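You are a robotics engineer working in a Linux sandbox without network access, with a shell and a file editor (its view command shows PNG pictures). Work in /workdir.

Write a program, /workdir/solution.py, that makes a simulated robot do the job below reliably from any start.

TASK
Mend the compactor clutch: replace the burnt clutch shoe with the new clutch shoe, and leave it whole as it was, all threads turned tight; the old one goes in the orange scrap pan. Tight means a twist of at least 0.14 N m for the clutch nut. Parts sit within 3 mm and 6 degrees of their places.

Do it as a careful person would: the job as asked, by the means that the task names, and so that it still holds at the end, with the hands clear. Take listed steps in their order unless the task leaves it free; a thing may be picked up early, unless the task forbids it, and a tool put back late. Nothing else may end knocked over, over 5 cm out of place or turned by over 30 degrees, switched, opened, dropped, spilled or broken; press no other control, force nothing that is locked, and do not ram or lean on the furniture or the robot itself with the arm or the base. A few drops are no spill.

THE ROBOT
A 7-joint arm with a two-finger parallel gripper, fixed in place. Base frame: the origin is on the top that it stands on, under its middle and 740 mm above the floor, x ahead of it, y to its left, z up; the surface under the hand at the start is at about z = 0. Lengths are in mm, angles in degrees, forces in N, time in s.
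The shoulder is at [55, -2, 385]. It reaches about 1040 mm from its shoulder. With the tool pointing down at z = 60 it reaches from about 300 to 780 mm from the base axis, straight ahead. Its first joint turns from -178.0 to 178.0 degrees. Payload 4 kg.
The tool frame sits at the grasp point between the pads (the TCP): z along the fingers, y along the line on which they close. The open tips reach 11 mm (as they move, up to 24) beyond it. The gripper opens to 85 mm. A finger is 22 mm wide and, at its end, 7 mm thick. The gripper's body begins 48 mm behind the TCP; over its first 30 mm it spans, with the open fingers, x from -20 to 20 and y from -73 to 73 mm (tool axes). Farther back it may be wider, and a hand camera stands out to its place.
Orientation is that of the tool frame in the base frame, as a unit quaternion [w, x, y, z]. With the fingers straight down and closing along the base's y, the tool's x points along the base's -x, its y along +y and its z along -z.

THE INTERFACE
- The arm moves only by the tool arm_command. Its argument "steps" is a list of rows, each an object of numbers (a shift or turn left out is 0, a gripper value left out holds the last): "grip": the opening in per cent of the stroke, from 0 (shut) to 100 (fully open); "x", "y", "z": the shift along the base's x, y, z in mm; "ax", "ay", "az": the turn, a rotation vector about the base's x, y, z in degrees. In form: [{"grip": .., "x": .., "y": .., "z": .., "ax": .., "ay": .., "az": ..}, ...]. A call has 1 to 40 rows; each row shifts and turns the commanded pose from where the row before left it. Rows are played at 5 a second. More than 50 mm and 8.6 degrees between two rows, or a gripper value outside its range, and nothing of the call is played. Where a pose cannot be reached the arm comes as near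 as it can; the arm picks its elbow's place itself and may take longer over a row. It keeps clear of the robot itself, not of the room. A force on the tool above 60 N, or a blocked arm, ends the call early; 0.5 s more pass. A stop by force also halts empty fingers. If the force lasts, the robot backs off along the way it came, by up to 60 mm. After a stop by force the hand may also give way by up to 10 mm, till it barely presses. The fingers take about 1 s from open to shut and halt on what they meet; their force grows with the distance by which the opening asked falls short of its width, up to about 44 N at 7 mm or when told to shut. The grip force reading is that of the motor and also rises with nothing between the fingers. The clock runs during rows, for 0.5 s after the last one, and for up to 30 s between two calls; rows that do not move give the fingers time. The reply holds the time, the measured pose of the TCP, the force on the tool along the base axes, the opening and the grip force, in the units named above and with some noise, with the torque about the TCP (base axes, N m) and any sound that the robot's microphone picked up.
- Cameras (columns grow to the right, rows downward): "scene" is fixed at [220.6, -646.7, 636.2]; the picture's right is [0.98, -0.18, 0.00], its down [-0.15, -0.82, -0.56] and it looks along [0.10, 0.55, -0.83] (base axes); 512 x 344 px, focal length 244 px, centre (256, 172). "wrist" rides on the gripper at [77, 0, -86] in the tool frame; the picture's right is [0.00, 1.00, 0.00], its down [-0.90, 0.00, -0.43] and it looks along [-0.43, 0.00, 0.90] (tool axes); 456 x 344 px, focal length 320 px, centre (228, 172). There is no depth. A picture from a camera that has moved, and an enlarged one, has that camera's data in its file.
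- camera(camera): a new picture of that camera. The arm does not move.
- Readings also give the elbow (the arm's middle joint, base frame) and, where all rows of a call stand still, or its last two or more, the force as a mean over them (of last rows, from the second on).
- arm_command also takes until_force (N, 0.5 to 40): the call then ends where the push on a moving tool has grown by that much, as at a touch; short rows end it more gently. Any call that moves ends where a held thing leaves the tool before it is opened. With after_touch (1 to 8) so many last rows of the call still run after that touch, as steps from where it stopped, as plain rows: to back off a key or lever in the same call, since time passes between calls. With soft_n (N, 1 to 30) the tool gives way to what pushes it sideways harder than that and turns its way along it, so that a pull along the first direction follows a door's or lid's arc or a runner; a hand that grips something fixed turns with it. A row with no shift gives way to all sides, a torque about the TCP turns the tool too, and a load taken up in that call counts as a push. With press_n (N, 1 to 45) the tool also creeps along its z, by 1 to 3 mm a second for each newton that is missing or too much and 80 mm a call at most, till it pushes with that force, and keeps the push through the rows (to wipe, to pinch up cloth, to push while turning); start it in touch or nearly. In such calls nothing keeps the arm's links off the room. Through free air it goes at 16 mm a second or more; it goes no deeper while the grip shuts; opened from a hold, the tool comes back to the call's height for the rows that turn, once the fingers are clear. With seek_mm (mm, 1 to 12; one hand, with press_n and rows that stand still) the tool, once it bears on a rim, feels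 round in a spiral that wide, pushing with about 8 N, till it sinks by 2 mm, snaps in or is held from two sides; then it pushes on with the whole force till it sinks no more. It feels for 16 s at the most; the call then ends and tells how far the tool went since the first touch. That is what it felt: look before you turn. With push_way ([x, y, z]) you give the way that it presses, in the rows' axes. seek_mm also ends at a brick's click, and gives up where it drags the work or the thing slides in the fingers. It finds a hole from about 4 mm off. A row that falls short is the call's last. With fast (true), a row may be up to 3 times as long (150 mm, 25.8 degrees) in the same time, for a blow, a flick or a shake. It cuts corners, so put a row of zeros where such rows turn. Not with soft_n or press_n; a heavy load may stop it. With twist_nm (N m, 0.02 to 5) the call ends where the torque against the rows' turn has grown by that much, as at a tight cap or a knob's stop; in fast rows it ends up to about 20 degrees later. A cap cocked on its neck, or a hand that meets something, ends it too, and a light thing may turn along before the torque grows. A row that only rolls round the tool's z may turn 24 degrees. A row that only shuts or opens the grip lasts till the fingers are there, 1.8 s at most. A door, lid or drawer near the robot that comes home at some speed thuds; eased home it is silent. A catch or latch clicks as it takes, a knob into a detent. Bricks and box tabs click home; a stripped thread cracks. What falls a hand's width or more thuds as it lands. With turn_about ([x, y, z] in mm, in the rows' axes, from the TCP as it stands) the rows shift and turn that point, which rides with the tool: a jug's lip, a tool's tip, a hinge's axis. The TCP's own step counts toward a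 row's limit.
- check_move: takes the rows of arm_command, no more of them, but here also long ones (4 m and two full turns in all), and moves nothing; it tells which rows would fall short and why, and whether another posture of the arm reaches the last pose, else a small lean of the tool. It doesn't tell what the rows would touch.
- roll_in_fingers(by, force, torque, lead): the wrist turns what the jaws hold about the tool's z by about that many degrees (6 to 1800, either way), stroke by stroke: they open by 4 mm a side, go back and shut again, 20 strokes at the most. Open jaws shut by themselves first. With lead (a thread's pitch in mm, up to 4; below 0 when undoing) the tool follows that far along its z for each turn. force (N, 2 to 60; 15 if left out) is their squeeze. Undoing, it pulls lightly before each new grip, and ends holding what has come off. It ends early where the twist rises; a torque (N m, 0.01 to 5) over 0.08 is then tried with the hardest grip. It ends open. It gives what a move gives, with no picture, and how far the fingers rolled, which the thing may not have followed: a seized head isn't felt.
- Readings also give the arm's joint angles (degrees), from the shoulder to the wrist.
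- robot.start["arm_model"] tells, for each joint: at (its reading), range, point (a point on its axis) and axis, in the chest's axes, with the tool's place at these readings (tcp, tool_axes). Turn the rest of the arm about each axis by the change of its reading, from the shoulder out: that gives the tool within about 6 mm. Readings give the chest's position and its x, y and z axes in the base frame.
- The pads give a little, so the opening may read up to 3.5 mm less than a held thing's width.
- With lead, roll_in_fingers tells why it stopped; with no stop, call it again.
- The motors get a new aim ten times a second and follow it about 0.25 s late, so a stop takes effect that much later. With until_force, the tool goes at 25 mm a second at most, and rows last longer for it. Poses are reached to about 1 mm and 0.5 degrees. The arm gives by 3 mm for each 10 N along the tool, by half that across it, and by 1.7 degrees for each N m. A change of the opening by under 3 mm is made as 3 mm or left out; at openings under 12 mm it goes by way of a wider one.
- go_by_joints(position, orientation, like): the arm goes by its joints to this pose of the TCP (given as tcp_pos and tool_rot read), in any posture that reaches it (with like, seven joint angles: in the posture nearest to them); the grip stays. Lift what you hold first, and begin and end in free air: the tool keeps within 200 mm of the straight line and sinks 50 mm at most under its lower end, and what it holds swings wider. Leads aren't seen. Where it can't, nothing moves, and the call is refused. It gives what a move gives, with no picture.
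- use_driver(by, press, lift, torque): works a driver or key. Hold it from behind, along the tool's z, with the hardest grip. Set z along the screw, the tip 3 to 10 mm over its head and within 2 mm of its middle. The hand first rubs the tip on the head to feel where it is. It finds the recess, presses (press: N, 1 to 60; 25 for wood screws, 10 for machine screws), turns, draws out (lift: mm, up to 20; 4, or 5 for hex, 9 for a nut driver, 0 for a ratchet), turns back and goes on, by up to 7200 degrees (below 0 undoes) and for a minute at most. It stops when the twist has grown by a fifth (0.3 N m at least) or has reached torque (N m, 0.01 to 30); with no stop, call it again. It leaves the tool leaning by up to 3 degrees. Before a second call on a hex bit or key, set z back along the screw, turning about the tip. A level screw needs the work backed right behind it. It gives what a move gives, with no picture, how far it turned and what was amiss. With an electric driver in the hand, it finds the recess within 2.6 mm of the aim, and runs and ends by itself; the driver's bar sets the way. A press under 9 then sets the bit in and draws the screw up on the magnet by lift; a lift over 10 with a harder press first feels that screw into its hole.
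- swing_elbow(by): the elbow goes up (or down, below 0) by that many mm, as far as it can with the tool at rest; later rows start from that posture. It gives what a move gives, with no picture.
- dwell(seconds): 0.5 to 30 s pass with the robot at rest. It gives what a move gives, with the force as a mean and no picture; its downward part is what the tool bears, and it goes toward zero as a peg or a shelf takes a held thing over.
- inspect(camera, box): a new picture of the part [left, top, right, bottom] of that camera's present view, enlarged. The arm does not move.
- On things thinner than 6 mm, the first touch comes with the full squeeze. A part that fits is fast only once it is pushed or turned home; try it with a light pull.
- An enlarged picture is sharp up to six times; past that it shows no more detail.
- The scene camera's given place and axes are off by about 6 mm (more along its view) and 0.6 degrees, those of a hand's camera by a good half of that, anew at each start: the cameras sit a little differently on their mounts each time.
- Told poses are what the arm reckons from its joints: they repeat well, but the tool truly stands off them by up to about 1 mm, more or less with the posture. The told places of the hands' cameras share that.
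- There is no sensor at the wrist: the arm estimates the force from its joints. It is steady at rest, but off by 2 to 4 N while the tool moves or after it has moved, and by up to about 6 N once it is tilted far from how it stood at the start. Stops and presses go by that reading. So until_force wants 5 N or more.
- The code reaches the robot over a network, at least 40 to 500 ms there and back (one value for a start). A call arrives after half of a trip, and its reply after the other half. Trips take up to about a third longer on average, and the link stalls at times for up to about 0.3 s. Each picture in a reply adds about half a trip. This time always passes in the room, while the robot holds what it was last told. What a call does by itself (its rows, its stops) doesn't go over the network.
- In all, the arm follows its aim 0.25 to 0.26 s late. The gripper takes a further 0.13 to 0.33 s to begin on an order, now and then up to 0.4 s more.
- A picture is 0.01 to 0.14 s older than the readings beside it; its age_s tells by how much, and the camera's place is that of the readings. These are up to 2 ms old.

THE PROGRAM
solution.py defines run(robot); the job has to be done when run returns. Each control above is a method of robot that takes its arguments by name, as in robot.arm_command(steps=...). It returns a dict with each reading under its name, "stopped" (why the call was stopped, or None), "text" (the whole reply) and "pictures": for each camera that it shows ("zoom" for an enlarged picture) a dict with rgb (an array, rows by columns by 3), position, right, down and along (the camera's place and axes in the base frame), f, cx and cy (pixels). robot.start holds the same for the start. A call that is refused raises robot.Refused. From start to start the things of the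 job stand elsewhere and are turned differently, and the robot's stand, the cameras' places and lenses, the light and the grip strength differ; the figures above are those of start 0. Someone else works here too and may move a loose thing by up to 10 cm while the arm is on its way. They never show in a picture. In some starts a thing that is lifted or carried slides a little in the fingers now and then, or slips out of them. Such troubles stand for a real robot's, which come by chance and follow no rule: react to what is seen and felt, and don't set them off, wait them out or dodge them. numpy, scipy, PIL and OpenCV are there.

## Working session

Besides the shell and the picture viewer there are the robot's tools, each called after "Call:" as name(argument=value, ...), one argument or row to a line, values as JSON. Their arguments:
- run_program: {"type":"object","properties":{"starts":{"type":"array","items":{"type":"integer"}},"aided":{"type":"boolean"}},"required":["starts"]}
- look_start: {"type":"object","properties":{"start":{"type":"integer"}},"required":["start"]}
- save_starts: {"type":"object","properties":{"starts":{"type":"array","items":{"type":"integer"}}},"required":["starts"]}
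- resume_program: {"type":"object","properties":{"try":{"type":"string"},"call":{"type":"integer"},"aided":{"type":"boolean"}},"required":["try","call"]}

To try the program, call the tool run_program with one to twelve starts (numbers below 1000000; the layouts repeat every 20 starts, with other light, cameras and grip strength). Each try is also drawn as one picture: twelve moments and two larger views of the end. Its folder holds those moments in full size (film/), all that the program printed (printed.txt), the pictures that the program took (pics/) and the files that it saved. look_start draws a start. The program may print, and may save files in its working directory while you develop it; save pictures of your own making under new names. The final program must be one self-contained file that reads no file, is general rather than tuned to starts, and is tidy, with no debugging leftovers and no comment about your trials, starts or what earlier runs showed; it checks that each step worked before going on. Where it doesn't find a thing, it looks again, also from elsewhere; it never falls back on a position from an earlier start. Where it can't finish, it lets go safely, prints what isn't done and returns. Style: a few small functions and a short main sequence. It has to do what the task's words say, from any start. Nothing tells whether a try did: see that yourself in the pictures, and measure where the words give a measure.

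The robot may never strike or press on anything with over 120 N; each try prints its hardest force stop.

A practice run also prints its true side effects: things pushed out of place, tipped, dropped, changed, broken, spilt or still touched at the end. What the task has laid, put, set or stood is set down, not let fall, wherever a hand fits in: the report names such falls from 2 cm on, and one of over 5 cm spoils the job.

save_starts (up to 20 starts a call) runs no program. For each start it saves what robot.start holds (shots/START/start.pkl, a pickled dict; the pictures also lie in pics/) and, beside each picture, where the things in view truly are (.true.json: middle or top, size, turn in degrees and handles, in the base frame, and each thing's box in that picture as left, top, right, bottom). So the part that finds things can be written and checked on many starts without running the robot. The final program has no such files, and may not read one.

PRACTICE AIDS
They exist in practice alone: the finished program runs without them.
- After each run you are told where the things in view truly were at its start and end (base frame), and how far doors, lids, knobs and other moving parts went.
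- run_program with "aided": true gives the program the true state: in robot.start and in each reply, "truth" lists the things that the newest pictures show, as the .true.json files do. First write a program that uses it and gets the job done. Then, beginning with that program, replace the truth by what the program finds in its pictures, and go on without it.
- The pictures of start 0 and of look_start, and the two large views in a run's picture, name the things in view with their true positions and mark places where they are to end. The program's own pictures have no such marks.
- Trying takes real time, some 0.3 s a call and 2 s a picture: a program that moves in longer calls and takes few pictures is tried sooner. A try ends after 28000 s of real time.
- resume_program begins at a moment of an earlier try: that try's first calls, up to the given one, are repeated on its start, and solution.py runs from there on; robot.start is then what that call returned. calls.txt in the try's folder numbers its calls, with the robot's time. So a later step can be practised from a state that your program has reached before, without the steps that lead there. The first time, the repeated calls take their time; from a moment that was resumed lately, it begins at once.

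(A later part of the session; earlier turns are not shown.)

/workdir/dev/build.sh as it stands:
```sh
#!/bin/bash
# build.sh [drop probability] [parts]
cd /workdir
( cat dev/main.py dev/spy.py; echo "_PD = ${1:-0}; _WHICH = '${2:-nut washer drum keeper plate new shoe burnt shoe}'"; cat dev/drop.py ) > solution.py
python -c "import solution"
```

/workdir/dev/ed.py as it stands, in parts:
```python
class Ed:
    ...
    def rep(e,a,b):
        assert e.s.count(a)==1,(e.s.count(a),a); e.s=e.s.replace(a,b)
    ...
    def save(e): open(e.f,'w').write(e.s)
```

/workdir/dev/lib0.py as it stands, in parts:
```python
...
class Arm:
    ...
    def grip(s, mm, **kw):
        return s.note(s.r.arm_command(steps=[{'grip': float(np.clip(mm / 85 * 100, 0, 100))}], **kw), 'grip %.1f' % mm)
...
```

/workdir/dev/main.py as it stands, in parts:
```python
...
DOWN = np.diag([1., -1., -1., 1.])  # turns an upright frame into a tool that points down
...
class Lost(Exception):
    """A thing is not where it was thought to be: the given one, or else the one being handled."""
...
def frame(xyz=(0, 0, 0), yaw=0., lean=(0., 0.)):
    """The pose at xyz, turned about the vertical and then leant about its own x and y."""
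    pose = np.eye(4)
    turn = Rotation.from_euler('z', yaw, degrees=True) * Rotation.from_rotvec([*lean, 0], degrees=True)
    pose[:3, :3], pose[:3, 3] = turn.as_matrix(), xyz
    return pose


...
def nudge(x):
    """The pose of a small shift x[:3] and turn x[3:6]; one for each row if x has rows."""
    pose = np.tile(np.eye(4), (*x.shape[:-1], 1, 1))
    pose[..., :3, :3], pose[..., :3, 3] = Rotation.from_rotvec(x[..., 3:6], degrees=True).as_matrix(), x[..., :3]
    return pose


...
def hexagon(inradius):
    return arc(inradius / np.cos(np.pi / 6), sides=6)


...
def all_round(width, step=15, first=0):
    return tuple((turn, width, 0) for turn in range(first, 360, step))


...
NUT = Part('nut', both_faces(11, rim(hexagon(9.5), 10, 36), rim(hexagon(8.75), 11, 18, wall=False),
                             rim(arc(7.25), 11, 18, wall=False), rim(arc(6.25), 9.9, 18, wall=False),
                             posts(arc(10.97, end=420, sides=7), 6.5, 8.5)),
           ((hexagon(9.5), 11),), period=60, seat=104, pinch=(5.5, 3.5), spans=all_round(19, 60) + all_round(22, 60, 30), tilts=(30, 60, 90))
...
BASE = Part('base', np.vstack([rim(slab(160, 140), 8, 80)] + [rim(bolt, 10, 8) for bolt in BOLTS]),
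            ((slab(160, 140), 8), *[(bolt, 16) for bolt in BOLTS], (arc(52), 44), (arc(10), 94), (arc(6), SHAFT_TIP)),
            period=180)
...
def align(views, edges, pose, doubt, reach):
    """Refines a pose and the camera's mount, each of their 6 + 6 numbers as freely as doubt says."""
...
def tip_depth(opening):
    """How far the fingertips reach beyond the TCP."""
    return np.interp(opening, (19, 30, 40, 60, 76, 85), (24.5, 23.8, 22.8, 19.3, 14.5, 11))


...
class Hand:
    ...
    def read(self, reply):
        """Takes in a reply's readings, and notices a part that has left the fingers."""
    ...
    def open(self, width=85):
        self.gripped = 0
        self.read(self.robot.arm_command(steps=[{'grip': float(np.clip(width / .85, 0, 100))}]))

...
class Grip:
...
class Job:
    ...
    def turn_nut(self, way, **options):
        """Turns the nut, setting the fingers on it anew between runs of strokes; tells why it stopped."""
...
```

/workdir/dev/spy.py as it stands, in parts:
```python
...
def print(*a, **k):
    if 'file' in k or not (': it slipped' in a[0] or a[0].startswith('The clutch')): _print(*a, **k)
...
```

Call:
run_program(
  starts=[43,53,54,58,40,41,42,44,45,46,47,48],
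  aided=true,
)

```text
start 43: the program ran to its end; ended at 922 s after 396 calls; force stops 0; side effects: none; picture: runs/033_start43/film.png
truly, at the start (base frame, mm): clutch shoe middle [198.0, -207.0, 9.0], turned -81.0 degrees; clutch drum middle [184.0, -453.0, 71.0], turned 135.0 degrees; thick clutch washer middle [184.0, -453.0, 100.0], turned 135.0 degrees; clutch nut middle [184.0, -453.0, 109.0], turned 135.0 degrees; orange scrap pan top [7.0, -304.0, 4.0], turned 135.0 degrees
truly, at the end (base frame, mm): clutch drum middle [184.0, -453.0, 71.0], turned 135.0 degrees; thick clutch washer middle [184.0, -453.0, 100.0], turned 134.0 degrees; clutch nut middle [184.0, -453.0, 109.0], turned 125.0 degrees; burnt clutch shoe middle [5.0, -310.0, 13.0], turned -105.0 degrees; clutch leaflet middle [-21.0, -606.0, 133.0], turned 128.0 degrees; orange scrap pan middle [7.0, -304.0, 15.0], turned 135.0 degrees
nut: the nut has moved
nut: the nut has moved
#53 nut hold [-2.3 -1.2 -1.7] y-1 t0.0 True; #231 SLIP z=116; #272 tumble 0.56; #232 found nut +40 t89; #273 nut grip w22 o34 t90 c13.0; #333 tumble 0.47; #294 found nut +39 t94; #334 nut grip w22 o34 t70 c12.0; #363 found nut +4 t0 cpu 53

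start 53: the program ran to its end; ended at 864 s after 274 calls; force stops 0; side effects: none; picture: runs/033_start53/film.png
truly, at the start (base frame, mm): clutch shoe middle [268.0, -210.0, 9.0], turned 98.0 degrees; clutch drum middle [255.0, -382.0, 71.0], turned 135.0 degrees; thick clutch washer middle [255.0, -382.0, 100.0], turned 135.0 degrees; clutch nut middle [255.0, -382.0, 109.0], turned 135.0 degrees; orange scrap pan top [78.0, -233.0, 4.0], turned 135.0 degrees; clutch leaflet middle [37.0, -495.0, 133.0], turned 131.0 degrees; orange scrap pan middle [78.0, -233.0, 15.0], turned 135.0 degrees
truly, at the end (base frame, mm): clutch drum middle [255.0, -382.0, 71.0], turned 138.0 degrees; thick clutch washer middle [255.0, -382.0, 100.0], turned 81.0 degrees; clutch nut middle [255.0, -382.0, 109.0], turned 32.0 degrees; burnt clutch shoe middle [95.0, -257.0, 13.0], turned -75.0 degrees; orange scrap pan top [78.0, -233.0, 4.0], turned 135.0 degrees; clutch leaflet middle [37.0, -495.0, 133.0], turned 131.0 degrees; orange scrap pan middle [78.0, -233.0, 15.0], turned 135.0 degrees
washer: the washer has moved
#144 SLIP z=66; #145 found new shoe +4 t0; #221 found washer +4 t0; #239 washer hold [-1.9  1.1 -3.4] y-0 t0.0 True cpu 26

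start 54: the program ran to its end; ended at 890 s after 309 calls; force stops 0; side effects: none; picture: runs/033_start54/film.png
truly, at the start (base frame, mm): clutch shoe middle [330.0, -229.0, 9.0], turned 41.0 degrees; clutch drum middle [255.0, -382.0, 71.0], turned 135.0 degrees; thick clutch washer middle [255.0, -382.0, 100.0], turned 135.0 degrees; clutch nut middle [255.0, -382.0, 109.0], turned 135.0 degrees; orange scrap pan top [78.0, -233.0, 4.0], turned 135.0 degrees
truly, at the end (base frame, mm): clutch drum middle [255.0, -382.0, 71.0], turned 135.0 degrees; thick clutch washer middle [255.0, -383.0, 100.0], turned 79.0 degrees; clutch nut middle [255.0, -382.0, 109.0], turned 32.0 degrees; burnt clutch shoe middle [96.0, -255.0, 13.0], turned -75.0 degrees; orange scrap pan top [78.0, -233.0, 4.0], turned 135.0 degrees; clutch leaflet middle [102.0, -561.0, 133.0], turned 135.0 degrees; orange scrap pan middle [78.0, -233.0, 15.0], turned 135.0 degrees
keeper plate: the keeper plate has moved
#101 SLIP z=134; #102 found keeper plate +4 t0; #117 keeper plate hold [0. 0. 0.] y0 t0.0 False; #118 SLIP z=49; #119 found keeper plate +4 t0; #196 found keeper plate +4 t0; #255 SLIP z=66; #256 found washer +4 t0 cpu 29

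start 58: the program ran to its end; ended at 771 s after 248 calls; force stops 0; side effects: none; picture: runs/033_start58/film.png
truly, at the start (base frame, mm): clutch shoe middle [194.0, -239.0, 9.0], turned -79.0 degrees; clutch drum middle [184.0, -382.0, 71.0], turned 135.0 degrees; thick clutch washer middle [184.0, -382.0, 100.0], turned 135.0 degrees; orange scrap pan top [7.0, -233.0, 4.0], turned 135.0 degrees
truly, at the end (base frame, mm): clutch drum middle [184.0, -382.0, 71.0], turned 134.0 degrees; thick clutch washer middle [183.0, -383.0, 100.0], turned 134.0 degrees; clutch nut middle [184.0, -382.0, 109.0], turned 22.0 degrees; burnt clutch shoe middle [-5.0, -245.0, 13.0], turned -105.0 degrees; orange scrap pan top [7.0, -233.0, 4.0], turned 135.0 degrees; clutch leaflet middle [65.0, -567.0, 133.0], turned 131.0 degrees; orange scrap pan middle [7.0, -233.0, 15.0], turned 135.0 degrees
 cpu 22

start 40: the program ran to its end; ended at 735 s after 248 calls; force stops 0; side effects: none; picture: runs/033_start40/film.png
truly, at the start (base frame, mm): clutch shoe middle [386.0, -422.0, 9.0], turned -71.0 degrees; clutch drum middle [219.0, -488.0, 71.0], turned 135.0 degrees; thick clutch washer middle [219.0, -488.0, 100.0], turned 135.0 degrees; orange scrap pan top [294.0, -303.0, 4.0], turned 135.0 degrees; orange scrap pan middle [294.0, -303.0, 15.0], turned 135.0 degrees
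truly, at the end (base frame, mm): clutch drum middle [219.0, -488.0, 71.0], turned 135.0 degrees; thick clutch washer middle [219.0, -489.0, 100.0], turned 134.0 degrees; clutch nut middle [219.0, -488.0, 109.0], turned 11.0 degrees; burnt clutch shoe middle [293.0, -309.0, 13.0], turned -105.0 degrees; orange scrap pan top [294.0, -303.0, 4.0], turned 135.0 degrees; clutch leaflet middle [62.0, -672.0, 133.0], turned 122.0 degrees; orange scrap pan middle [294.0, -303.0, 15.0], turned 135.0 degrees
 cpu 22

start 41: the program ran to its end; ended at 769 s after 246 calls; force stops 0; side effects: none; picture: runs/033_start41/film.png
truly, at the start (base frame, mm): clutch shoe middle [526.0, 129.0, 9.0], turned -94.0 degrees; clutch drum middle [450.0, 240.0, 71.0], turned 0.0 degrees; thick clutch washer middle [450.0, 240.0, 100.0], turned 0.0 degrees; clutch nut middle [450.0, 240.0, 109.0], turned 0.0 degrees; orange scrap pan top [680.0, 260.0, 4.0], turned 0.0 degrees; clutch leaflet middle [416.0, 476.0, 133.0], turned 9.0 degrees; orange scrap pan middle [680.0, 260.0, 15.0], turned 0.0 degrees
truly, at the end (base frame, mm): clutch drum middle [450.0, 240.0, 71.0], turned 0.0 degrees; thick clutch washer middle [451.0, 240.0, 100.0], turned 0.0 degrees; clutch nut middle [450.0, 240.0, 109.0], turned -128.0 degrees; burnt clutch shoe middle [682.0, 262.0, 13.0], turned 120.0 degrees; orange scrap pan top [680.0, 260.0, 4.0], turned 0.0 degrees; clutch leaflet middle [416.0, 476.0, 133.0], turned 9.0 degrees; orange scrap pan middle [680.0, 260.0, 15.0], turned 0.0 degrees
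 cpu 23

start 42: the program ran to its end; ended at 861 s after 264 calls; force stops 0; side effects: none; picture: runs/033_start42/film.png
truly, at the start (base frame, mm): clutch shoe middle [415.0, -166.0, 9.0], turned 41.0 degrees; clutch drum middle [325.0, -382.0, 71.0], turned 135.0 degrees; thick clutch washer middle [325.0, -382.0, 100.0], turned 135.0 degrees; clutch nut middle [325.0, -382.0, 109.0], turned 135.0 degrees; orange scrap pan top [149.0, -233.0, 4.0], turned 135.0 degrees
truly, at the end (base frame, mm): clutch drum middle [326.0, -382.0, 71.0], turned 135.0 degrees; thick clutch washer middle [326.0, -382.0, 100.0], turned 135.0 degrees; clutch nut middle [325.0, -382.0, 109.0], turned 43.0 degrees; burnt clutch shoe middle [167.0, -256.0, 13.0], turned -75.0 degrees; orange scrap pan top [149.0, -233.0, 4.0], turned 135.0 degrees; clutch leaflet middle [122.0, -526.0, 133.0], turned 132.0 degrees; orange scrap pan middle [149.0, -233.0, 15.0], turned 135.0 degrees
#181 keeper plate lower 5.6; #183 STOP stopped in row 3: it sank and bears again, or is h z=95; #184 keeper plate insert 3.9; #187 keeper plate hold [ 0.6 -0.5 -2.9] y0 t0.0 True cpu 26

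start 44: the program ran to its end; ended at 862 s after 279 calls; force stops 0; side effects: none; picture: runs/033_start44/film.png
truly, at the start (base frame, mm): clutch shoe middle [558.0, 488.0, 9.0], turned -45.0 degrees; clutch drum middle [290.0, 417.0, 71.0], turned 45.0 degrees; thick clutch washer middle [290.0, 417.0, 100.0], turned 45.0 degrees; clutch nut middle [290.0, 417.0, 109.0], turned 45.0 degrees; orange scrap pan top [438.0, 594.0, 4.0], turned 45.0 degrees; clutch leaflet middle [70.0, 570.0, 133.0], turned 48.0 degrees
truly, at the end (base frame, mm): clutch drum middle [290.0, 418.0, 71.0], turned 45.0 degrees; thick clutch washer middle [290.0, 418.0, 100.0], turned 46.0 degrees; clutch nut middle [290.0, 417.0, 109.0], turned -143.0 degrees; burnt clutch shoe middle [416.0, 579.0, 13.0], turned -165.0 degrees; orange scrap pan top [438.0, 594.0, 4.0], turned 45.0 degrees; clutch leaflet middle [70.0, 570.0, 133.0], turned 48.0 degrees; orange scrap pan middle [438.0, 594.0, 15.0], turned 45.0 degrees
keeper plate: the keeper plate has moved
#52 SLIP z=93; #53 found nut +4 t0; #144 burnt shoe hold [ 0.5  0.8 -1.2] y-0 t3.8 True; #182 found keeper plate +4 t0 cpu 26

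start 45: the program ran to its end; ended at 794 s after 284 calls; force stops 0; side effects: none; picture: runs/033_start45/film.png
truly, at the start (base frame, mm): clutch shoe middle [562.0, -172.0, 9.0], turned -55.0 degrees; clutch drum middle [500.0, -10.0, 71.0], turned 0.0 degrees; orange scrap pan top [730.0, 10.0, 4.0], turned 0.0 degrees; clutch leaflet middle [453.0, 248.0, 133.0], turned 7.0 degrees
truly, at the end (base frame, mm): clutch drum middle [501.0, -10.0, 71.0], turned -30.0 degrees; thick clutch washer middle [501.0, -10.0, 100.0], turned 1.0 degrees; clutch nut middle [500.0, -10.0, 109.0], turned -178.0 degrees; burnt clutch shoe middle [729.0, 16.0, 13.0], turned 120.0 degrees; orange scrap pan top [730.0, 10.0, 4.0], turned 0.0 degrees; clutch leaflet middle [453.0, 248.0, 133.0], turned 7.0 degrees; orange scrap pan middle [730.0, 10.0, 15.0], turned 0.0 degrees
burnt shoe: the scrap pan has moved
drum: the drum has moved
#143 found scrap pan +3 t0; #209 found drum +4 t0 cpu 30

start 46: the program ran to its end; ended at 830 s after 299 calls; force stops 0; side effects: none; picture: runs/033_start46/film.png
truly, at the start (base frame, mm): clutch shoe middle [265.0, -300.0, 9.0], turned -86.0 degrees; clutch drum middle [290.0, -488.0, 71.0], turned 135.0 degrees; thick clutch washer middle [290.0, -488.0, 100.0], turned 135.0 degrees; clutch nut middle [290.0, -488.0, 109.0], turned 135.0 degrees; orange scrap pan top [113.0, -339.0, 4.0], turned 135.0 degrees; clutch leaflet middle [64.0, -566.0, 133.0], turned 133.0 degrees; drive belt box middle [-293.0, -364.0, 35.0], turned 139.0 degrees; orange scrap pan middle [113.0, -339.0, 15.0], turned 135.0 degrees
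truly, at the end (base frame, mm): clutch drum middle [290.0, -488.0, 71.0], turned 135.0 degrees; thick clutch washer middle [289.0, -488.0, 100.0], turned 77.0 degrees; clutch nut middle [290.0, -488.0, 109.0], turned 44.0 degrees; burnt clutch shoe middle [110.0, -346.0, 13.0], turned -105.0 degrees; orange scrap pan top [113.0, -339.0, 4.0], turned 135.0 degrees; clutch leaflet middle [64.0, -566.0, 133.0], turned 133.0 degrees; orange scrap pan middle [113.0, -339.0, 15.0], turned 135.0 degrees
washer: the washer has moved
#208 found washer +4 t0; #213 washer grip w32 o44 t20 c7.0; #265 SLIP z=96; #266 found nut +4 t0 cpu 28

start 47: the program ran to its end; ended at 823 s after 265 calls; force stops 0; side effects: none; picture: runs/033_start47/film.png
truly, at the start (base frame, mm): clutch shoe middle [466.0, -132.0, 9.0], turned 28.0 degrees; clutch drum middle [361.0, -346.0, 71.0], turned 135.0 degrees; thick clutch washer middle [361.0, -346.0, 100.0], turned 135.0 degrees; clutch nut middle [361.0, -346.0, 109.0], turned 135.0 degrees; orange scrap pan top [184.0, -198.0, 4.0], turned 135.0 degrees
truly, at the end (base frame, mm): clutch drum middle [361.0, -347.0, 71.0], turned 136.0 degrees; thick clutch washer middle [361.0, -347.0, 100.0], turned 136.0 degrees; clutch nut middle [361.0, -346.0, 109.0], turned 30.0 degrees; burnt clutch shoe middle [207.0, -218.0, 13.0], turned -15.0 degrees; orange scrap pan top [184.0, -198.0, 4.0], turned 135.0 degrees; clutch leaflet middle [184.0, -548.0, 133.0], turned 137.0 degrees; orange scrap pan middle [184.0, -198.0, 15.0], turned 135.0 degrees
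keeper plate: the keeper plate has moved
#168 found keeper plate +4 t0 cpu 27

start 48: the program ran to its end; ended at 865 s after 264 calls; force stops 0; side effects: none; picture: runs/033_start48/film.png
truly, at the start (base frame, mm): clutch shoe middle [618.0, 81.0, 9.0], turned 95.0 degrees; clutch drum middle [450.0, 240.0, 71.0], turned 0.0 degrees; thick clutch washer middle [450.0, 240.0, 100.0], turned 0.0 degrees; clutch nut middle [450.0, 240.0, 109.0], turned 0.0 degrees; orange scrap pan top [680.0, 260.0, 4.0], turned 0.0 degrees; clutch leaflet middle [532.0, 471.0, 133.0], turned -5.0 degrees
truly, at the end (base frame, mm): clutch drum middle [450.0, 240.0, 71.0], turned 0.0 degrees; thick clutch washer middle [451.0, 240.0, 100.0], turned 0.0 degrees; clutch nut middle [450.0, 240.0, 109.0], turned 125.0 degrees; burnt clutch shoe middle [681.0, 267.0, 13.0], turned 120.0 degrees; orange scrap pan top [680.0, 260.0, 4.0], turned 0.0 degrees; clutch leaflet middle [532.0, 471.0, 133.0], turned -5.0 degrees; orange scrap pan middle [680.0, 260.0, 15.0], turned 0.0 degrees
#125 burnt shoe hold [-1.   0.9 -0.1] y-0 t5.2 True; #149 new shoe hold [-0.3  1.2 -0.2] y-0 t5.8 True; #166 SLIP z=93; #167 found keeper plate +4 t0 cpu 25
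```

```bash
cd /workdir; ls runs | tail -14; cat dev/lg.sh; for r in runs/033_start*; do echo $r; grep -E "see (new shoe|keeper plate)" $r/log.txt | grep -E "foot 4[3-5]|foot 6[1-3]" | tail -2 | cut -c1-170; grep -c "torque asked" $r/log.txt; done
```

```text
032_start38
032_start39
033_start40
033_start41
033_start42
033_start43
033_start44
033_start45
033_start46
033_start47
033_start48
033_start53
033_start54
033_start58
#!/bin/bash
# lg.sh run from to : compact log between call numbers
awk -v a=$2 -v b=$3 '{ if (match($0,/#[0-9]+/)) n=substr($0,RSTART+1,RLENGTH-1)+0; if (n>=a && n<=b && $0 !~ /^EVENTS/ && $0 !~ /^easiest/) print }' runs/$1/log.txt | sed -e 's/ F=[^w]*w=/ w=/' -e 's/ ff=.* q=\[[^]]*\]//' -e 's/ lean=\[[ -]*0\.[0-9]* *[ -]*0\.[0-9 ]*\]//' -e 's/the commanded pose.*got//' -e 's/  */ /g' | cut -c1-${4:-170}
runs/033_start40
  #155 see new shoe [ 230.2 -526.    44.5] y-76 t0.0 d=[-0.3 -0.   0.3] score 0.93 fresh 1.32 TRUE [230.0, -530.0, 53.0] foot 44.0 y-75.0 t0
  #177 see keeper plate [ 220.6 -488.5   62. ] y-71 t0.0 d=[-0.2 -0.5 -0.4] score 0.80  TRUE [219.0, -488.0, 69.0] foot 62.0 y135.0 t0
1
runs/033_start41
  #153 see new shoe [419.5 260.1  44.1] y150 t0.0 d=[ 0.6 -0.5 -0.7] score 0.84 fresh 0.99 TRUE [413.0, 262.0, 53.0] foot 44.0 y150.0 t0
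  #175 see keeper plate [452.3 241.1  61.5] y32 t0.0 d=[-0.   0.4 -0.8] score 0.73  TRUE [450.0, 240.0, 69.0] foot 62.0 y0.0 t0
1
runs/033_start42
  #162 see new shoe [ 335.  -419.9   44.6] y-75 t0.0 d=[-0.2  0.4 -0.3] score 0.92 fresh 1.35 TRUE [336.0, -423.0, 53.0] foot 44.0 y-75.0 t0
  #193 see keeper plate [ 325.6 -382.5   62.4] y-55 t0.0 d=[-0.1 -0.1 -0.7] score 0.77  TRUE [326.0, -381.0, 69.0] foot 62.0 y133.0 t0
1
runs/033_start43
  #155 see new shoe [ 194.7 -491.1   44.2] y-75 t0.0 d=[ 0.9 -0.4  0.2] score 0.93 fresh 1.19 TRUE [196.0, -494.0, 53.0] foot 44.0 y-75.0 t0
  #177 see keeper plate [ 183.9 -453.6   61. ] y-75 t0.0 d=[ 0.4 -0.7 -0.7] score 0.79  TRUE [184.0, -453.0, 69.0] foot 62.0 y136.0 t0
1
runs/033_start44
  #174 see new shoe [252.8 406.2  44.5] y-165 t0.0 d=[ 0.8  0.3 -0.3] score 0.83 fresh 1.03 TRUE [249.0, 406.0, 53.0] foot 44.0 y-165.0 t0
  #208 see keeper plate [290.  416.3  61.7] y61 t0.0 d=[0.3 0.2 0.1] score 0.77  TRUE [290.0, 418.0, 69.0] foot 62.0 y74.0 t0
1
runs/033_start45
  #181 see new shoe [464.7   9.4  43.7] y150 t0.0 d=[ 0.4 -0.2 -0.7] score 0.86 fresh 1.03 TRUE [463.0, 12.0, 53.0] foot 44.0 y150.0 t0
  #203 see keeper plate [498.8 -10.3  62. ] y-2 t0.0 d=[ 0.3  0.2 -0.1] score 0.77  TRUE [500.0, -10.0, 69.0] foot 62.0 y0.0 t0
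1
runs/033_start46
  #156 see new shoe [ 299.5 -525.5   44.5] y-75 t0.0 d=[-0.3  0.1  0.2] score 0.92 fresh 1.28 TRUE [301.0, -530.0, 53.0] foot 44.0 y-75.0 t0
  #178 see keeper plate [ 290.  -488.4   62.1] y-65 t0.0 d=[-0.3 -0.6 -0.7] score 0.75  TRUE [290.0, -488.0, 69.0] foot 62.0 y136.0 t0
1
runs/033_start47
  #162 see new shoe [ 369.8 -383.9   44.6] y-75 t0.0 d=[ 0.2 -0.5  0. ] score 0.91 fresh 1.20 TRUE [372.0, -388.0, 53.0] foot 44.0 y-75.0 t0
  #194 see keeper plate [ 359.8 -346.    62.4] y-49 t0.0 d=[-0.  -0.2 -0.2] score 0.77  TRUE [361.0, -346.0, 69.0] foot 62.0 y105.0 t0
1
runs/033_start48
  #155 see new shoe [415.9 259.7  44.3] y150 t0.0 d=[ 0.1  0.4 -0.7] score 0.79 fresh 1.04 TRUE [413.0, 262.0, 53.0] foot 44.0 y150.0 t0
  #193 see keeper plate [449.6 240.2  62.4] y32 t0.0 d=[ 0.1  0.2 -0.2] score 0.76  TRUE [450.0, 240.0, 69.0] foot 62.0 y59.0 t0
1
runs/033_start53
  #171 see new shoe [ 265.4 -418.9   44.1] y-74 t0.0 d=[ 0.4  0.1 -1.2] score 0.93 fresh 1.40 TRUE [266.0, -423.0, 53.0] foot 44.0 y-74.0 t0
  #193 see keeper plate [ 255.3 -382.4   62.3] y-63 t0.0 d=[ 0.4 -0.7  0.5] score 0.78  TRUE [255.0, -382.0, 69.0] foot 62.0 y136.0 t0
1
runs/033_start54
  #188 see new shoe [ 263.8 -419.1   43.9] y-75 t0.0 d=[-0.2 -0.5 -0.1] score 0.93 fresh 1.26 TRUE [266.0, -424.0, 53.0] foot 44.0 y-75.0 t0
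  #222 see keeper plate [ 254.5 -381.8   62.5] y-63 t0.0 d=[ 0.2 -0.1  0.5] score 0.81  TRUE [255.0, -382.0, 69.0] foot 62.0 y61.0 t0
1
runs/033_start58
  #155 see new shoe [ 195.1 -418.8   44.2] y-75 t0.0 d=[ 0.  -0.6  0.3] score 0.94 fresh 1.27 TRUE [194.0, -423.0, 53.0] foot 44.0 y-75.0 t0
  #177 see keeper plate [ 184.9 -381.8   62.6] y-72 t0.0 d=[-0.  -0.1  0.5] score 0.77  TRUE [183.0, -382.0, 69.0] foot 62.0 y135.0 t0
1
```

```bash
cd /workdir; dev/lg.sh 033_start42 172 200 210
```

```text
 #172 arm_ t=519 [517.3, -478.6, 29.9] roll=1 w=31.6 
fit keeper plate
 #173 arm_ t=521 [516.9, -478.3, 56.8] roll=1 w=31.6 
 #174 arm_ t=523 [433.0, -436.5, 57.6] roll=4 w=31.6 
 #175 arm_ t=526 [432.9, -436.5, 158.7] roll=4 w=31.6 
 #176 arm_ t=528 [324.9, -382.3, 158.5] roll=-0 w=31.6 
 #177 arm_* t=529 [325.1, -382.3, 154.4] roll=-0 w=31.6 
check_hold keeper plate
 #178 see keeper plate [ 324.7 -383.1 125.2] y-55 t0.1 d=[-0.5 -0.8 -0.1] score 0.75 TRUE [325.0, -382.0, 132.0] foot 125.0 y135.0 t0
 hold [ 0.3 -0.8 -0.1] y0 t0.0 True
 #179 arm_* t=531 [326.0, -383.1, 154.5] roll=0 w=31.6 
insert keeper plate
lower keeper plate
 #180 arm_* t=536 [326.1, -381.6, 96.8] roll=-0 w=31.6 
 #181 arm_* t=537 [326.1, -381.7, 96.8] roll=-0 w=31.6 STOP:stopped in row 4: touch 
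 lowered gap 5.6 False
 #182 arm_* t=540 [326.1, -381.7, 96.6] roll=-0 w=31.6 STOP:stopped in row 7: touch 
 #183 arm_ t=549 [324.9, -382.5, 95.2] roll=0 w=31.6 STOP:stopped in row 3: it sank and bears again, or is held from two sides; the commanded pose is now the measured one ['the tool went since the first touch: 
 #184 arm_* t=551 [325.0, -382.8, 95.1] roll=-0 w=31.6 STOP:stopped in row 7: touch 
 lowered gap 3.9 False
fit keeper plate
 #185 arm_ t=553 [324.9, -383.4, 158.4] roll=-0 w=31.6 
 #186 arm_* t=554 [325.4, -382.2, 154.5] roll=-0 w=31.6 
check_hold keeper plate
 #187 see keeper plate [ 325.2 -383. 122.5] y-55 t0.2 d=[ 0.4 -0.1 -2.9] score 0.74 TRUE [326.0, -382.0, 129.0] foot 121.0 y133.0 t1
 hold [ 0.6 -0.5 -2.9] y0 t0.0 True
 #188 arm_* t=556 [325.9, -381.4, 157.8] roll=0 w=31.6 
insert keeper plate
lower keeper plate
 #189 arm_* t=561 [325.6, -381.7, 100.1] roll=-0 w=31.6 
 #190 arm_* t=564 [325.8, -381.7, 95.2] roll=-0 w=31.6 STOP:stopped in row 9: touch 
 lowered gap 1.2 True
 lowered gap 1.2 True
 #191 arm_ t=565 [325.8, -381.8, 95.5] roll=-0 w=44.4 
 #192 arm_ t=568 [325.0, -381.4, 154.2] roll=-0 w=44.4 
 #193 see keeper plate [ 325.6 -382.5 62.4] y-55 t0.0 d=[-0.1 -0.1 -0.7] score 0.77 TRUE [326.0, -381.0, 69.0] foot 62.0 y133.0 t0
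pick drum
 grip [ 0. 0. 56.2] y0 t0.0 52 64 True 0.0
 #195 arm_ t=571 [507.7, -332.5, 154.5] roll=7 w=44.4 
 #196 arm_ t=573 [507.4, -332.8, 154.8] roll=7 w=64.4 
 #197 see drum [ 507.6 -333.2 -0.2] y-30 t0.0 d=[ 0.1 -0.2 -0.2] score 0.97 TRUE [508.0, -332.0, 25.0] foot 0.0 y160.0 t0
 #198 arm_* t=577 [507.8, -333.3, 106.0] roll=7 w=64.4 
 #199 see drum [ 507.5 -333.3 -0.1] y-30 t0.0 d=[-0.1 -0.1 -0.1] score 0.93 TRUE [508.0, -332.0, 25.0] foot 0.0 y160.0 t0
 #200 arm_* t=580 [507.7, -332.7, 56.1] roll=7 w=64.4 
```

```bash
cd /workdir; awk 'length>120 {print FILENAME":"FNR": "length}' dev/main.py; python -m pyflakes dev/main.py 2>&1 | head; cat dev/ed.py; python - <<'E'
import ast,re
src=open('/workdir/dev/main.py').read()
t=ast.parse(src)
names=[n.name for n in ast.walk(t) if isinstance(n,(ast.FunctionDef,ast.ClassDef))]+[x.id for n in t.body if isinstance(n,ast.Assign) for tt in n.targets for x in ast.walk(tt) if isinstance(x,ast.Name)]
for n in names:
    if len(re.findall(r'\b'+n+r'\b',src))<2: print('unused',n)
print(sorted([(n.end_lineno-n.lineno+1,n.name) for n in ast.walk(t) if isinstance(n,ast.FunctionDef)])[-12:])
E
```

```text
dev/main.py:149: 122
dev/main.py:221: 141
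dev/main.py:383: 121
dev/main.py:723: 123
dev/main.py:921: 121
dev/main.py:999: 128
python3.13: No module named pyflakes
class Ed:
    def __init__(e,f='/workdir/dev/main.py'): e.f=f; e.s=open(f).read()
    def rep(e,a,b):
        assert e.s.count(a)==1,(e.s.count(a),a); e.s=e.s.replace(a,b)
    def span(e,a,b,new):
        assert e.s.count(a)==1,(e.s.count(a),a); i=e.s.index(a); j=e.s.index(b,i+1); e.s=e.s[:i]+new+e.s[j:]
    def save(e): open(e.f,'w').write(e.s)
[(13, 'settle'), (13, 'sight'), (14, 'anneal'), (15, 'find_burnt_shoe'), (15, 'grips'), (15, 'search'), (16, 'run'), (17, 'pick'), (19, 'align'), (19, 'bring'), (20, 'calibrate'), (20, 'find_clutch')]
```

```bash
cd /workdir; dev/lg.sh 033_start43 226 372 150 | grep -v "arm_ t" | grep -vE "see nut.*score 0\.[0-3]" | head -70
```

```text
 #226 arm_* t=529 [266.1, -369.8, 27.0] roll=122 w=31.0 
 #227 see nut [ 265.5 -370.6 -0.9] y61 t0.0 d=[-0.3 -0.5 -0.9] score 0.92 TRUE [266.0, -368.0, 5.0] foot 0.0 y91.0 t0
 #228 arm_* t=530 [265.9, -370.5, 26.3] roll=122 w=31.0 
screw_on nut
LOST in screw_on it slipped out of the fingers
search nut
 #262 see nut [ 100.1 -445.3 8.5] y-9 t0.0 d=[-1.8 -1.8 0.5] score 0.41 TRUE [236.0, -349.0, 10.0] foot -5.0 y-67.0 t90
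 #264 see nut [ 180.9 -357.7 10.1] y38 t0.0 d=[-3.1 1.8 2.1] score 0.43 TRUE [236.0, -349.0, 10.0] foot -5.0 y-67.0 t90
 #272 tumble nut [ 236. -351.1 10.2] t89 guess [ 236. -349.5 10.2] score 0.56 TRUE [236.0, -349.0, 10.0] t90
pick nut
 grip [-14.6 8.4 5.5] y150 t90.0 22 34 False 13.0
 #277 see nut [ 240.8 -348.9 11.1] y-127 t89.0 d=[-0.2 0. 1. ] score 0.63 TRUE [236.0, -349.0, 10.0] foot -5.0 y-67.0 t90
 #278 arm_* t=596 [235.6, -351.0, 77.3] roll=86 w=33.8 
 #279 see nut [ 240.3 -349.1 10. ] y-126 t89.0 d=[-0. -0. 0.5] score 0.66 TRUE [236.0, -349.0, 10.0] foot -5.0 y-67.0 t90
 #280 arm_* t=599 [235.8, -350.5, 26.6] roll=87 lean=[-0.3 1. ] w=33.8 
 #281 see nut [ 240.6 -349.1 10.2] y-128 t89.0 d=[0.5 0.2 0.7] score 0.81 TRUE [236.0, -349.0, 10.0] foot -5.0 y-67.0 t90
 #282 arm_* t=600 [235.8, -352.3, 27.0] roll=86 lean=[-0.3 1. ] w=33.8 
screw_on nut
screw_on nut
park nut
 #287 arm_* t=605 [265.5, -371.3, 46.6] roll=76 w=21.6 
check_hold nut
 #288 see nut [ 270.6 -371.3 28.3] y-135 t90.0 d=[-0.2 -1.4 -1.5] score 0.64 TRUE [267.0, -371.0, 29.0] foot 15.0 y-74.0 t91
 hold [1.9 0.4 0.6] y0 t0.1 True
 #289 arm_* t=607 [265.7, -370.3, 47.7] roll=76 w=21.6 
lower nut
 #290 arm_* t=608 [266.3, -370.2, 32.9] roll=75 w=21.6 
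 #291 arm_* t=611 [266.3, -369.8, 26.8] roll=76 w=21.6 STOP:stopped in row 10: touch 
 lowered gap -1.0 True
LOST in park the nut has moved
search nut
 #324 see nut [ 97.4 -440.9 10.1] y41 t0.0 d=[-4.5 4.6 2.1] score 0.42 TRUE [268.0, -369.0, 10.0] foot -5.0 y-75.0 t90
 #325 see nut [ 180.6 -358.1 10.3] y41 t0.0 d=[-1.3 -0.6 2.3] score 0.44 TRUE [268.0, -369.0, 10.0] foot -5.0 y-75.0 t90
 #333 tumble nut [ 268.2 -371.5 9.8] t94 guess [ 268. -369.5 10.2] score 0.47 TRUE [268.0, -369.0, 10.0] t90
pick nut
 grip [-16.5 9.5 12.4] y-30 t70.0 22 34 False 12.0
 #338 see nut [ 262.5 -372.6 10.4] y44 t90.1 d=[-0.3 0.1 0.2] score 0.75 TRUE [268.0, -369.0, 10.0] foot -5.0 y-75.0 t90
 #339 arm_* t=675 [290.3, -364.3, 75.6] roll=72 lean=[-0.9 20.2] w=33.8 
 #340 see nut [ 262.1 -372.5 10.2] y45 t90.1 d=[0.3 0.3 0.6] score 0.74 TRUE [268.0, -369.0, 10.0] foot -5.0 y-75.0 t90
 #341 arm_* t=678 [273.7, -369.4, 28.2] roll=76 lean=[-0.4 20.1] w=33.8 
 #342 see nut [ 261.8 -372.6 10.2] y46 t90.1 d=[ 0.3 -0. 0.6] score 0.89 TRUE [268.0, -369.0, 10.0] foot -5.0 y-75.0 t90
 #343 arm_* t=679 [273.6, -369.5, 28.5] roll=76 lean=[-0.4 20.1] w=33.8 
screw_on nut
screw_on nut
park nut
 #348 arm_* t=687 [265.1, -365.0, 47.5] roll=-14 lean=[ -0. -30.] w=22.0 
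check_hold nut
 #349 see nut [ 266.8 -373. 26.1] y-45 t40.0 d=[ 0.1 -1.6 0.3] score 0.78 TRUE [268.0, -376.0, 31.0] foot 18.0 y-141.0 t140
 hold [ 0.7 -0.8 1.3] y0 t0.1 True
 #350 arm_* t=688 [263.8, -363.6, 47.6] roll=-14 lean=[ -0. -30.] w=22.0 
lower nut
 #351 arm_* t=690 [264.2, -363.3, 32.6] roll=-14 lean=[ -0. -30.] w=22.0 
 #352 arm_* t=693 [264.4, -363.3, 26.6] roll=-14 lean=[ -0. -30.] w=22.0 STOP:stopped in row 11: touch 
 lowered gap -0.9 True
 #355 see nut [ 265.9 -368.8 -9. ] y-46 t0.0 d=[-0.3 2.5 -8.1] score 0.94 TRUE [266.0, -368.0, 5.0] foot 0.0 y-135.0 t180
pick nut
 grip [ 0. 0. 26.5] y60 t0.0 19 31 True 0.0
 #359 see nut [ 265. -369.9 -2.3] y-45 t0.0 d=[-1. -0.5 -2.3] score 0.84 TRUE [266.0, -368.0, 5.0] foot 0.0 y-135.0 t180
 #360 arm_* t=706 [265.5, -369.4, 77.0] roll=76 w=31.0 
 #361 see nut [ 264.3 -370.5 -2.1] y-45 t0.0 d=[-1.5 -0.8 -2.1] score 0.85 TRUE [266.0, -368.0, 5.0] foot 0.0 y-135.0 t180
 #362 arm_* t=710 [265.8, -370.4, 26.3] roll=76 w=31.0 
LOST in pick the nut has moved
search nut
 #367 see nut [ 222.8 -318.9 -2.2] y19 t0.0 d=[-1.1 2.6 -2.2] score 0.86 TRUE [224.0, -318.0, 5.0] foot 0.0 y-131.0 t180
pick nut
 grip [ 0. 0. 26.5] y0 t0.0 19 31 True 0.0
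 #371 see nut [ 222.6 -319.6 -2.6] y20 t0.0 d=[-1.3 -0.4 -2.6] score 0.82 TRUE [224.0, -318.0, 5.0] foot 0.0 y-131.0 t180
 #372 arm_* t=723 [224.2, -318.7, 76.1] roll=82 w=31.0 
```

```bash
cd /workdir/dev; python - <<'E'
from ed import Ed
e=Ed()
e.rep('''    out = np.cross(np.c_[np.diff(outline, axis=0), np.zeros(len(outline) - 1)], (0, 0, 1))
    return np.array([[(*corner, z), (0, 0, 1), *out[k:k + 2]] for k, corner in enumerate(outline[1:-1]) for z in heights])
''','''    out = np.cross(np.c_[np.diff(outline, axis=0), np.zeros(len(outline) - 1)], (0, 0, 1))
    return np.array([[(*corner, z), (0, 0, 1), *out[k:k + 2]]
                     for k, corner in enumerate(outline[1:-1]) for z in heights])
''')
e.rep('''           ((hexagon(9.5), 11),), period=60, seat=104, pinch=(5.5, 3.5), spans=all_round(19, 60) + all_round(22, 60, 30), tilts=(30, 60, 90))
''','''           ((hexagon(9.5), 11),), period=60, seat=104, pinch=(5.5, 3.5),
           spans=all_round(19, 60) + all_round(22, 60, 30), tilts=(30, 60, 90))
''')
e.rep('''    level, leaning = (align([view], part.edges, pose, (3, 3, 3, lean, lean, 3 * spin), step / 1.5)[0] for lean in (0, 4))
''','''    level, leaning = (align([view], part.edges, pose, (3, 3, 3, lean, lean, 3 * spin), step / 1.5)[0]
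                      for lean in (0, 4))
''')
e.rep('''        for side, turn in product((-90, 90), repeat=2):
            yield Grip(frame(part.middle, 0, (0, side)) @ frame((0, 0, tip_depth(18) - 4), turn) @ DOWN, 18, 30, False, 17)
''','''        for side, turn in product((-90, 90), repeat=2):
            tool = frame(part.middle, 0, (0, side)) @ frame((0, 0, tip_depth(18) - 4), turn) @ DOWN
            yield Grip(tool, width=18, opening=30, square=False, cost=17)
''')
e.rep('''        if part is NUT and norm((self.poses[NUT] - self.poses[BASE])[:2, 3]) < 4 and 'come off' not in self.turn_nut(-1):
            raise Lost('it did not come off')
''','''        on_thread = part is NUT and norm((self.poses[NUT] - self.poses[BASE])[:2, 3]) < 4
        if on_thread and 'come off' not in self.turn_nut(-1):
            raise Lost('it did not come off')
''')
e.rep('''            ways += [(nudge(np.r_[0, 0, 0, tilt * self.grip.tool[:3, 1]]), abs(tilt) * part.radius / 250 + 4 * self.grip.square)
                     for tilt in (-20, 20, -40, 40)] + [(inv(self.grip.tool @ DOWN), 25)]
''','''            for tilt in (-20, 20, -40, 40):
                aslant = nudge(np.r_[0, 0, 0, tilt * self.grip.tool[:3, 1]])
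                ways.append((aslant, abs(tilt) * part.radius / 250 + 4 * self.grip.square))
            ways.append((inv(self.grip.tool @ DOWN), 25))
''')
e.save()
E
awk 'length>120 {print FILENAME":"FNR": "length}' main.py; cd ..; dev/build.sh 0
```

```text
(no output)
```

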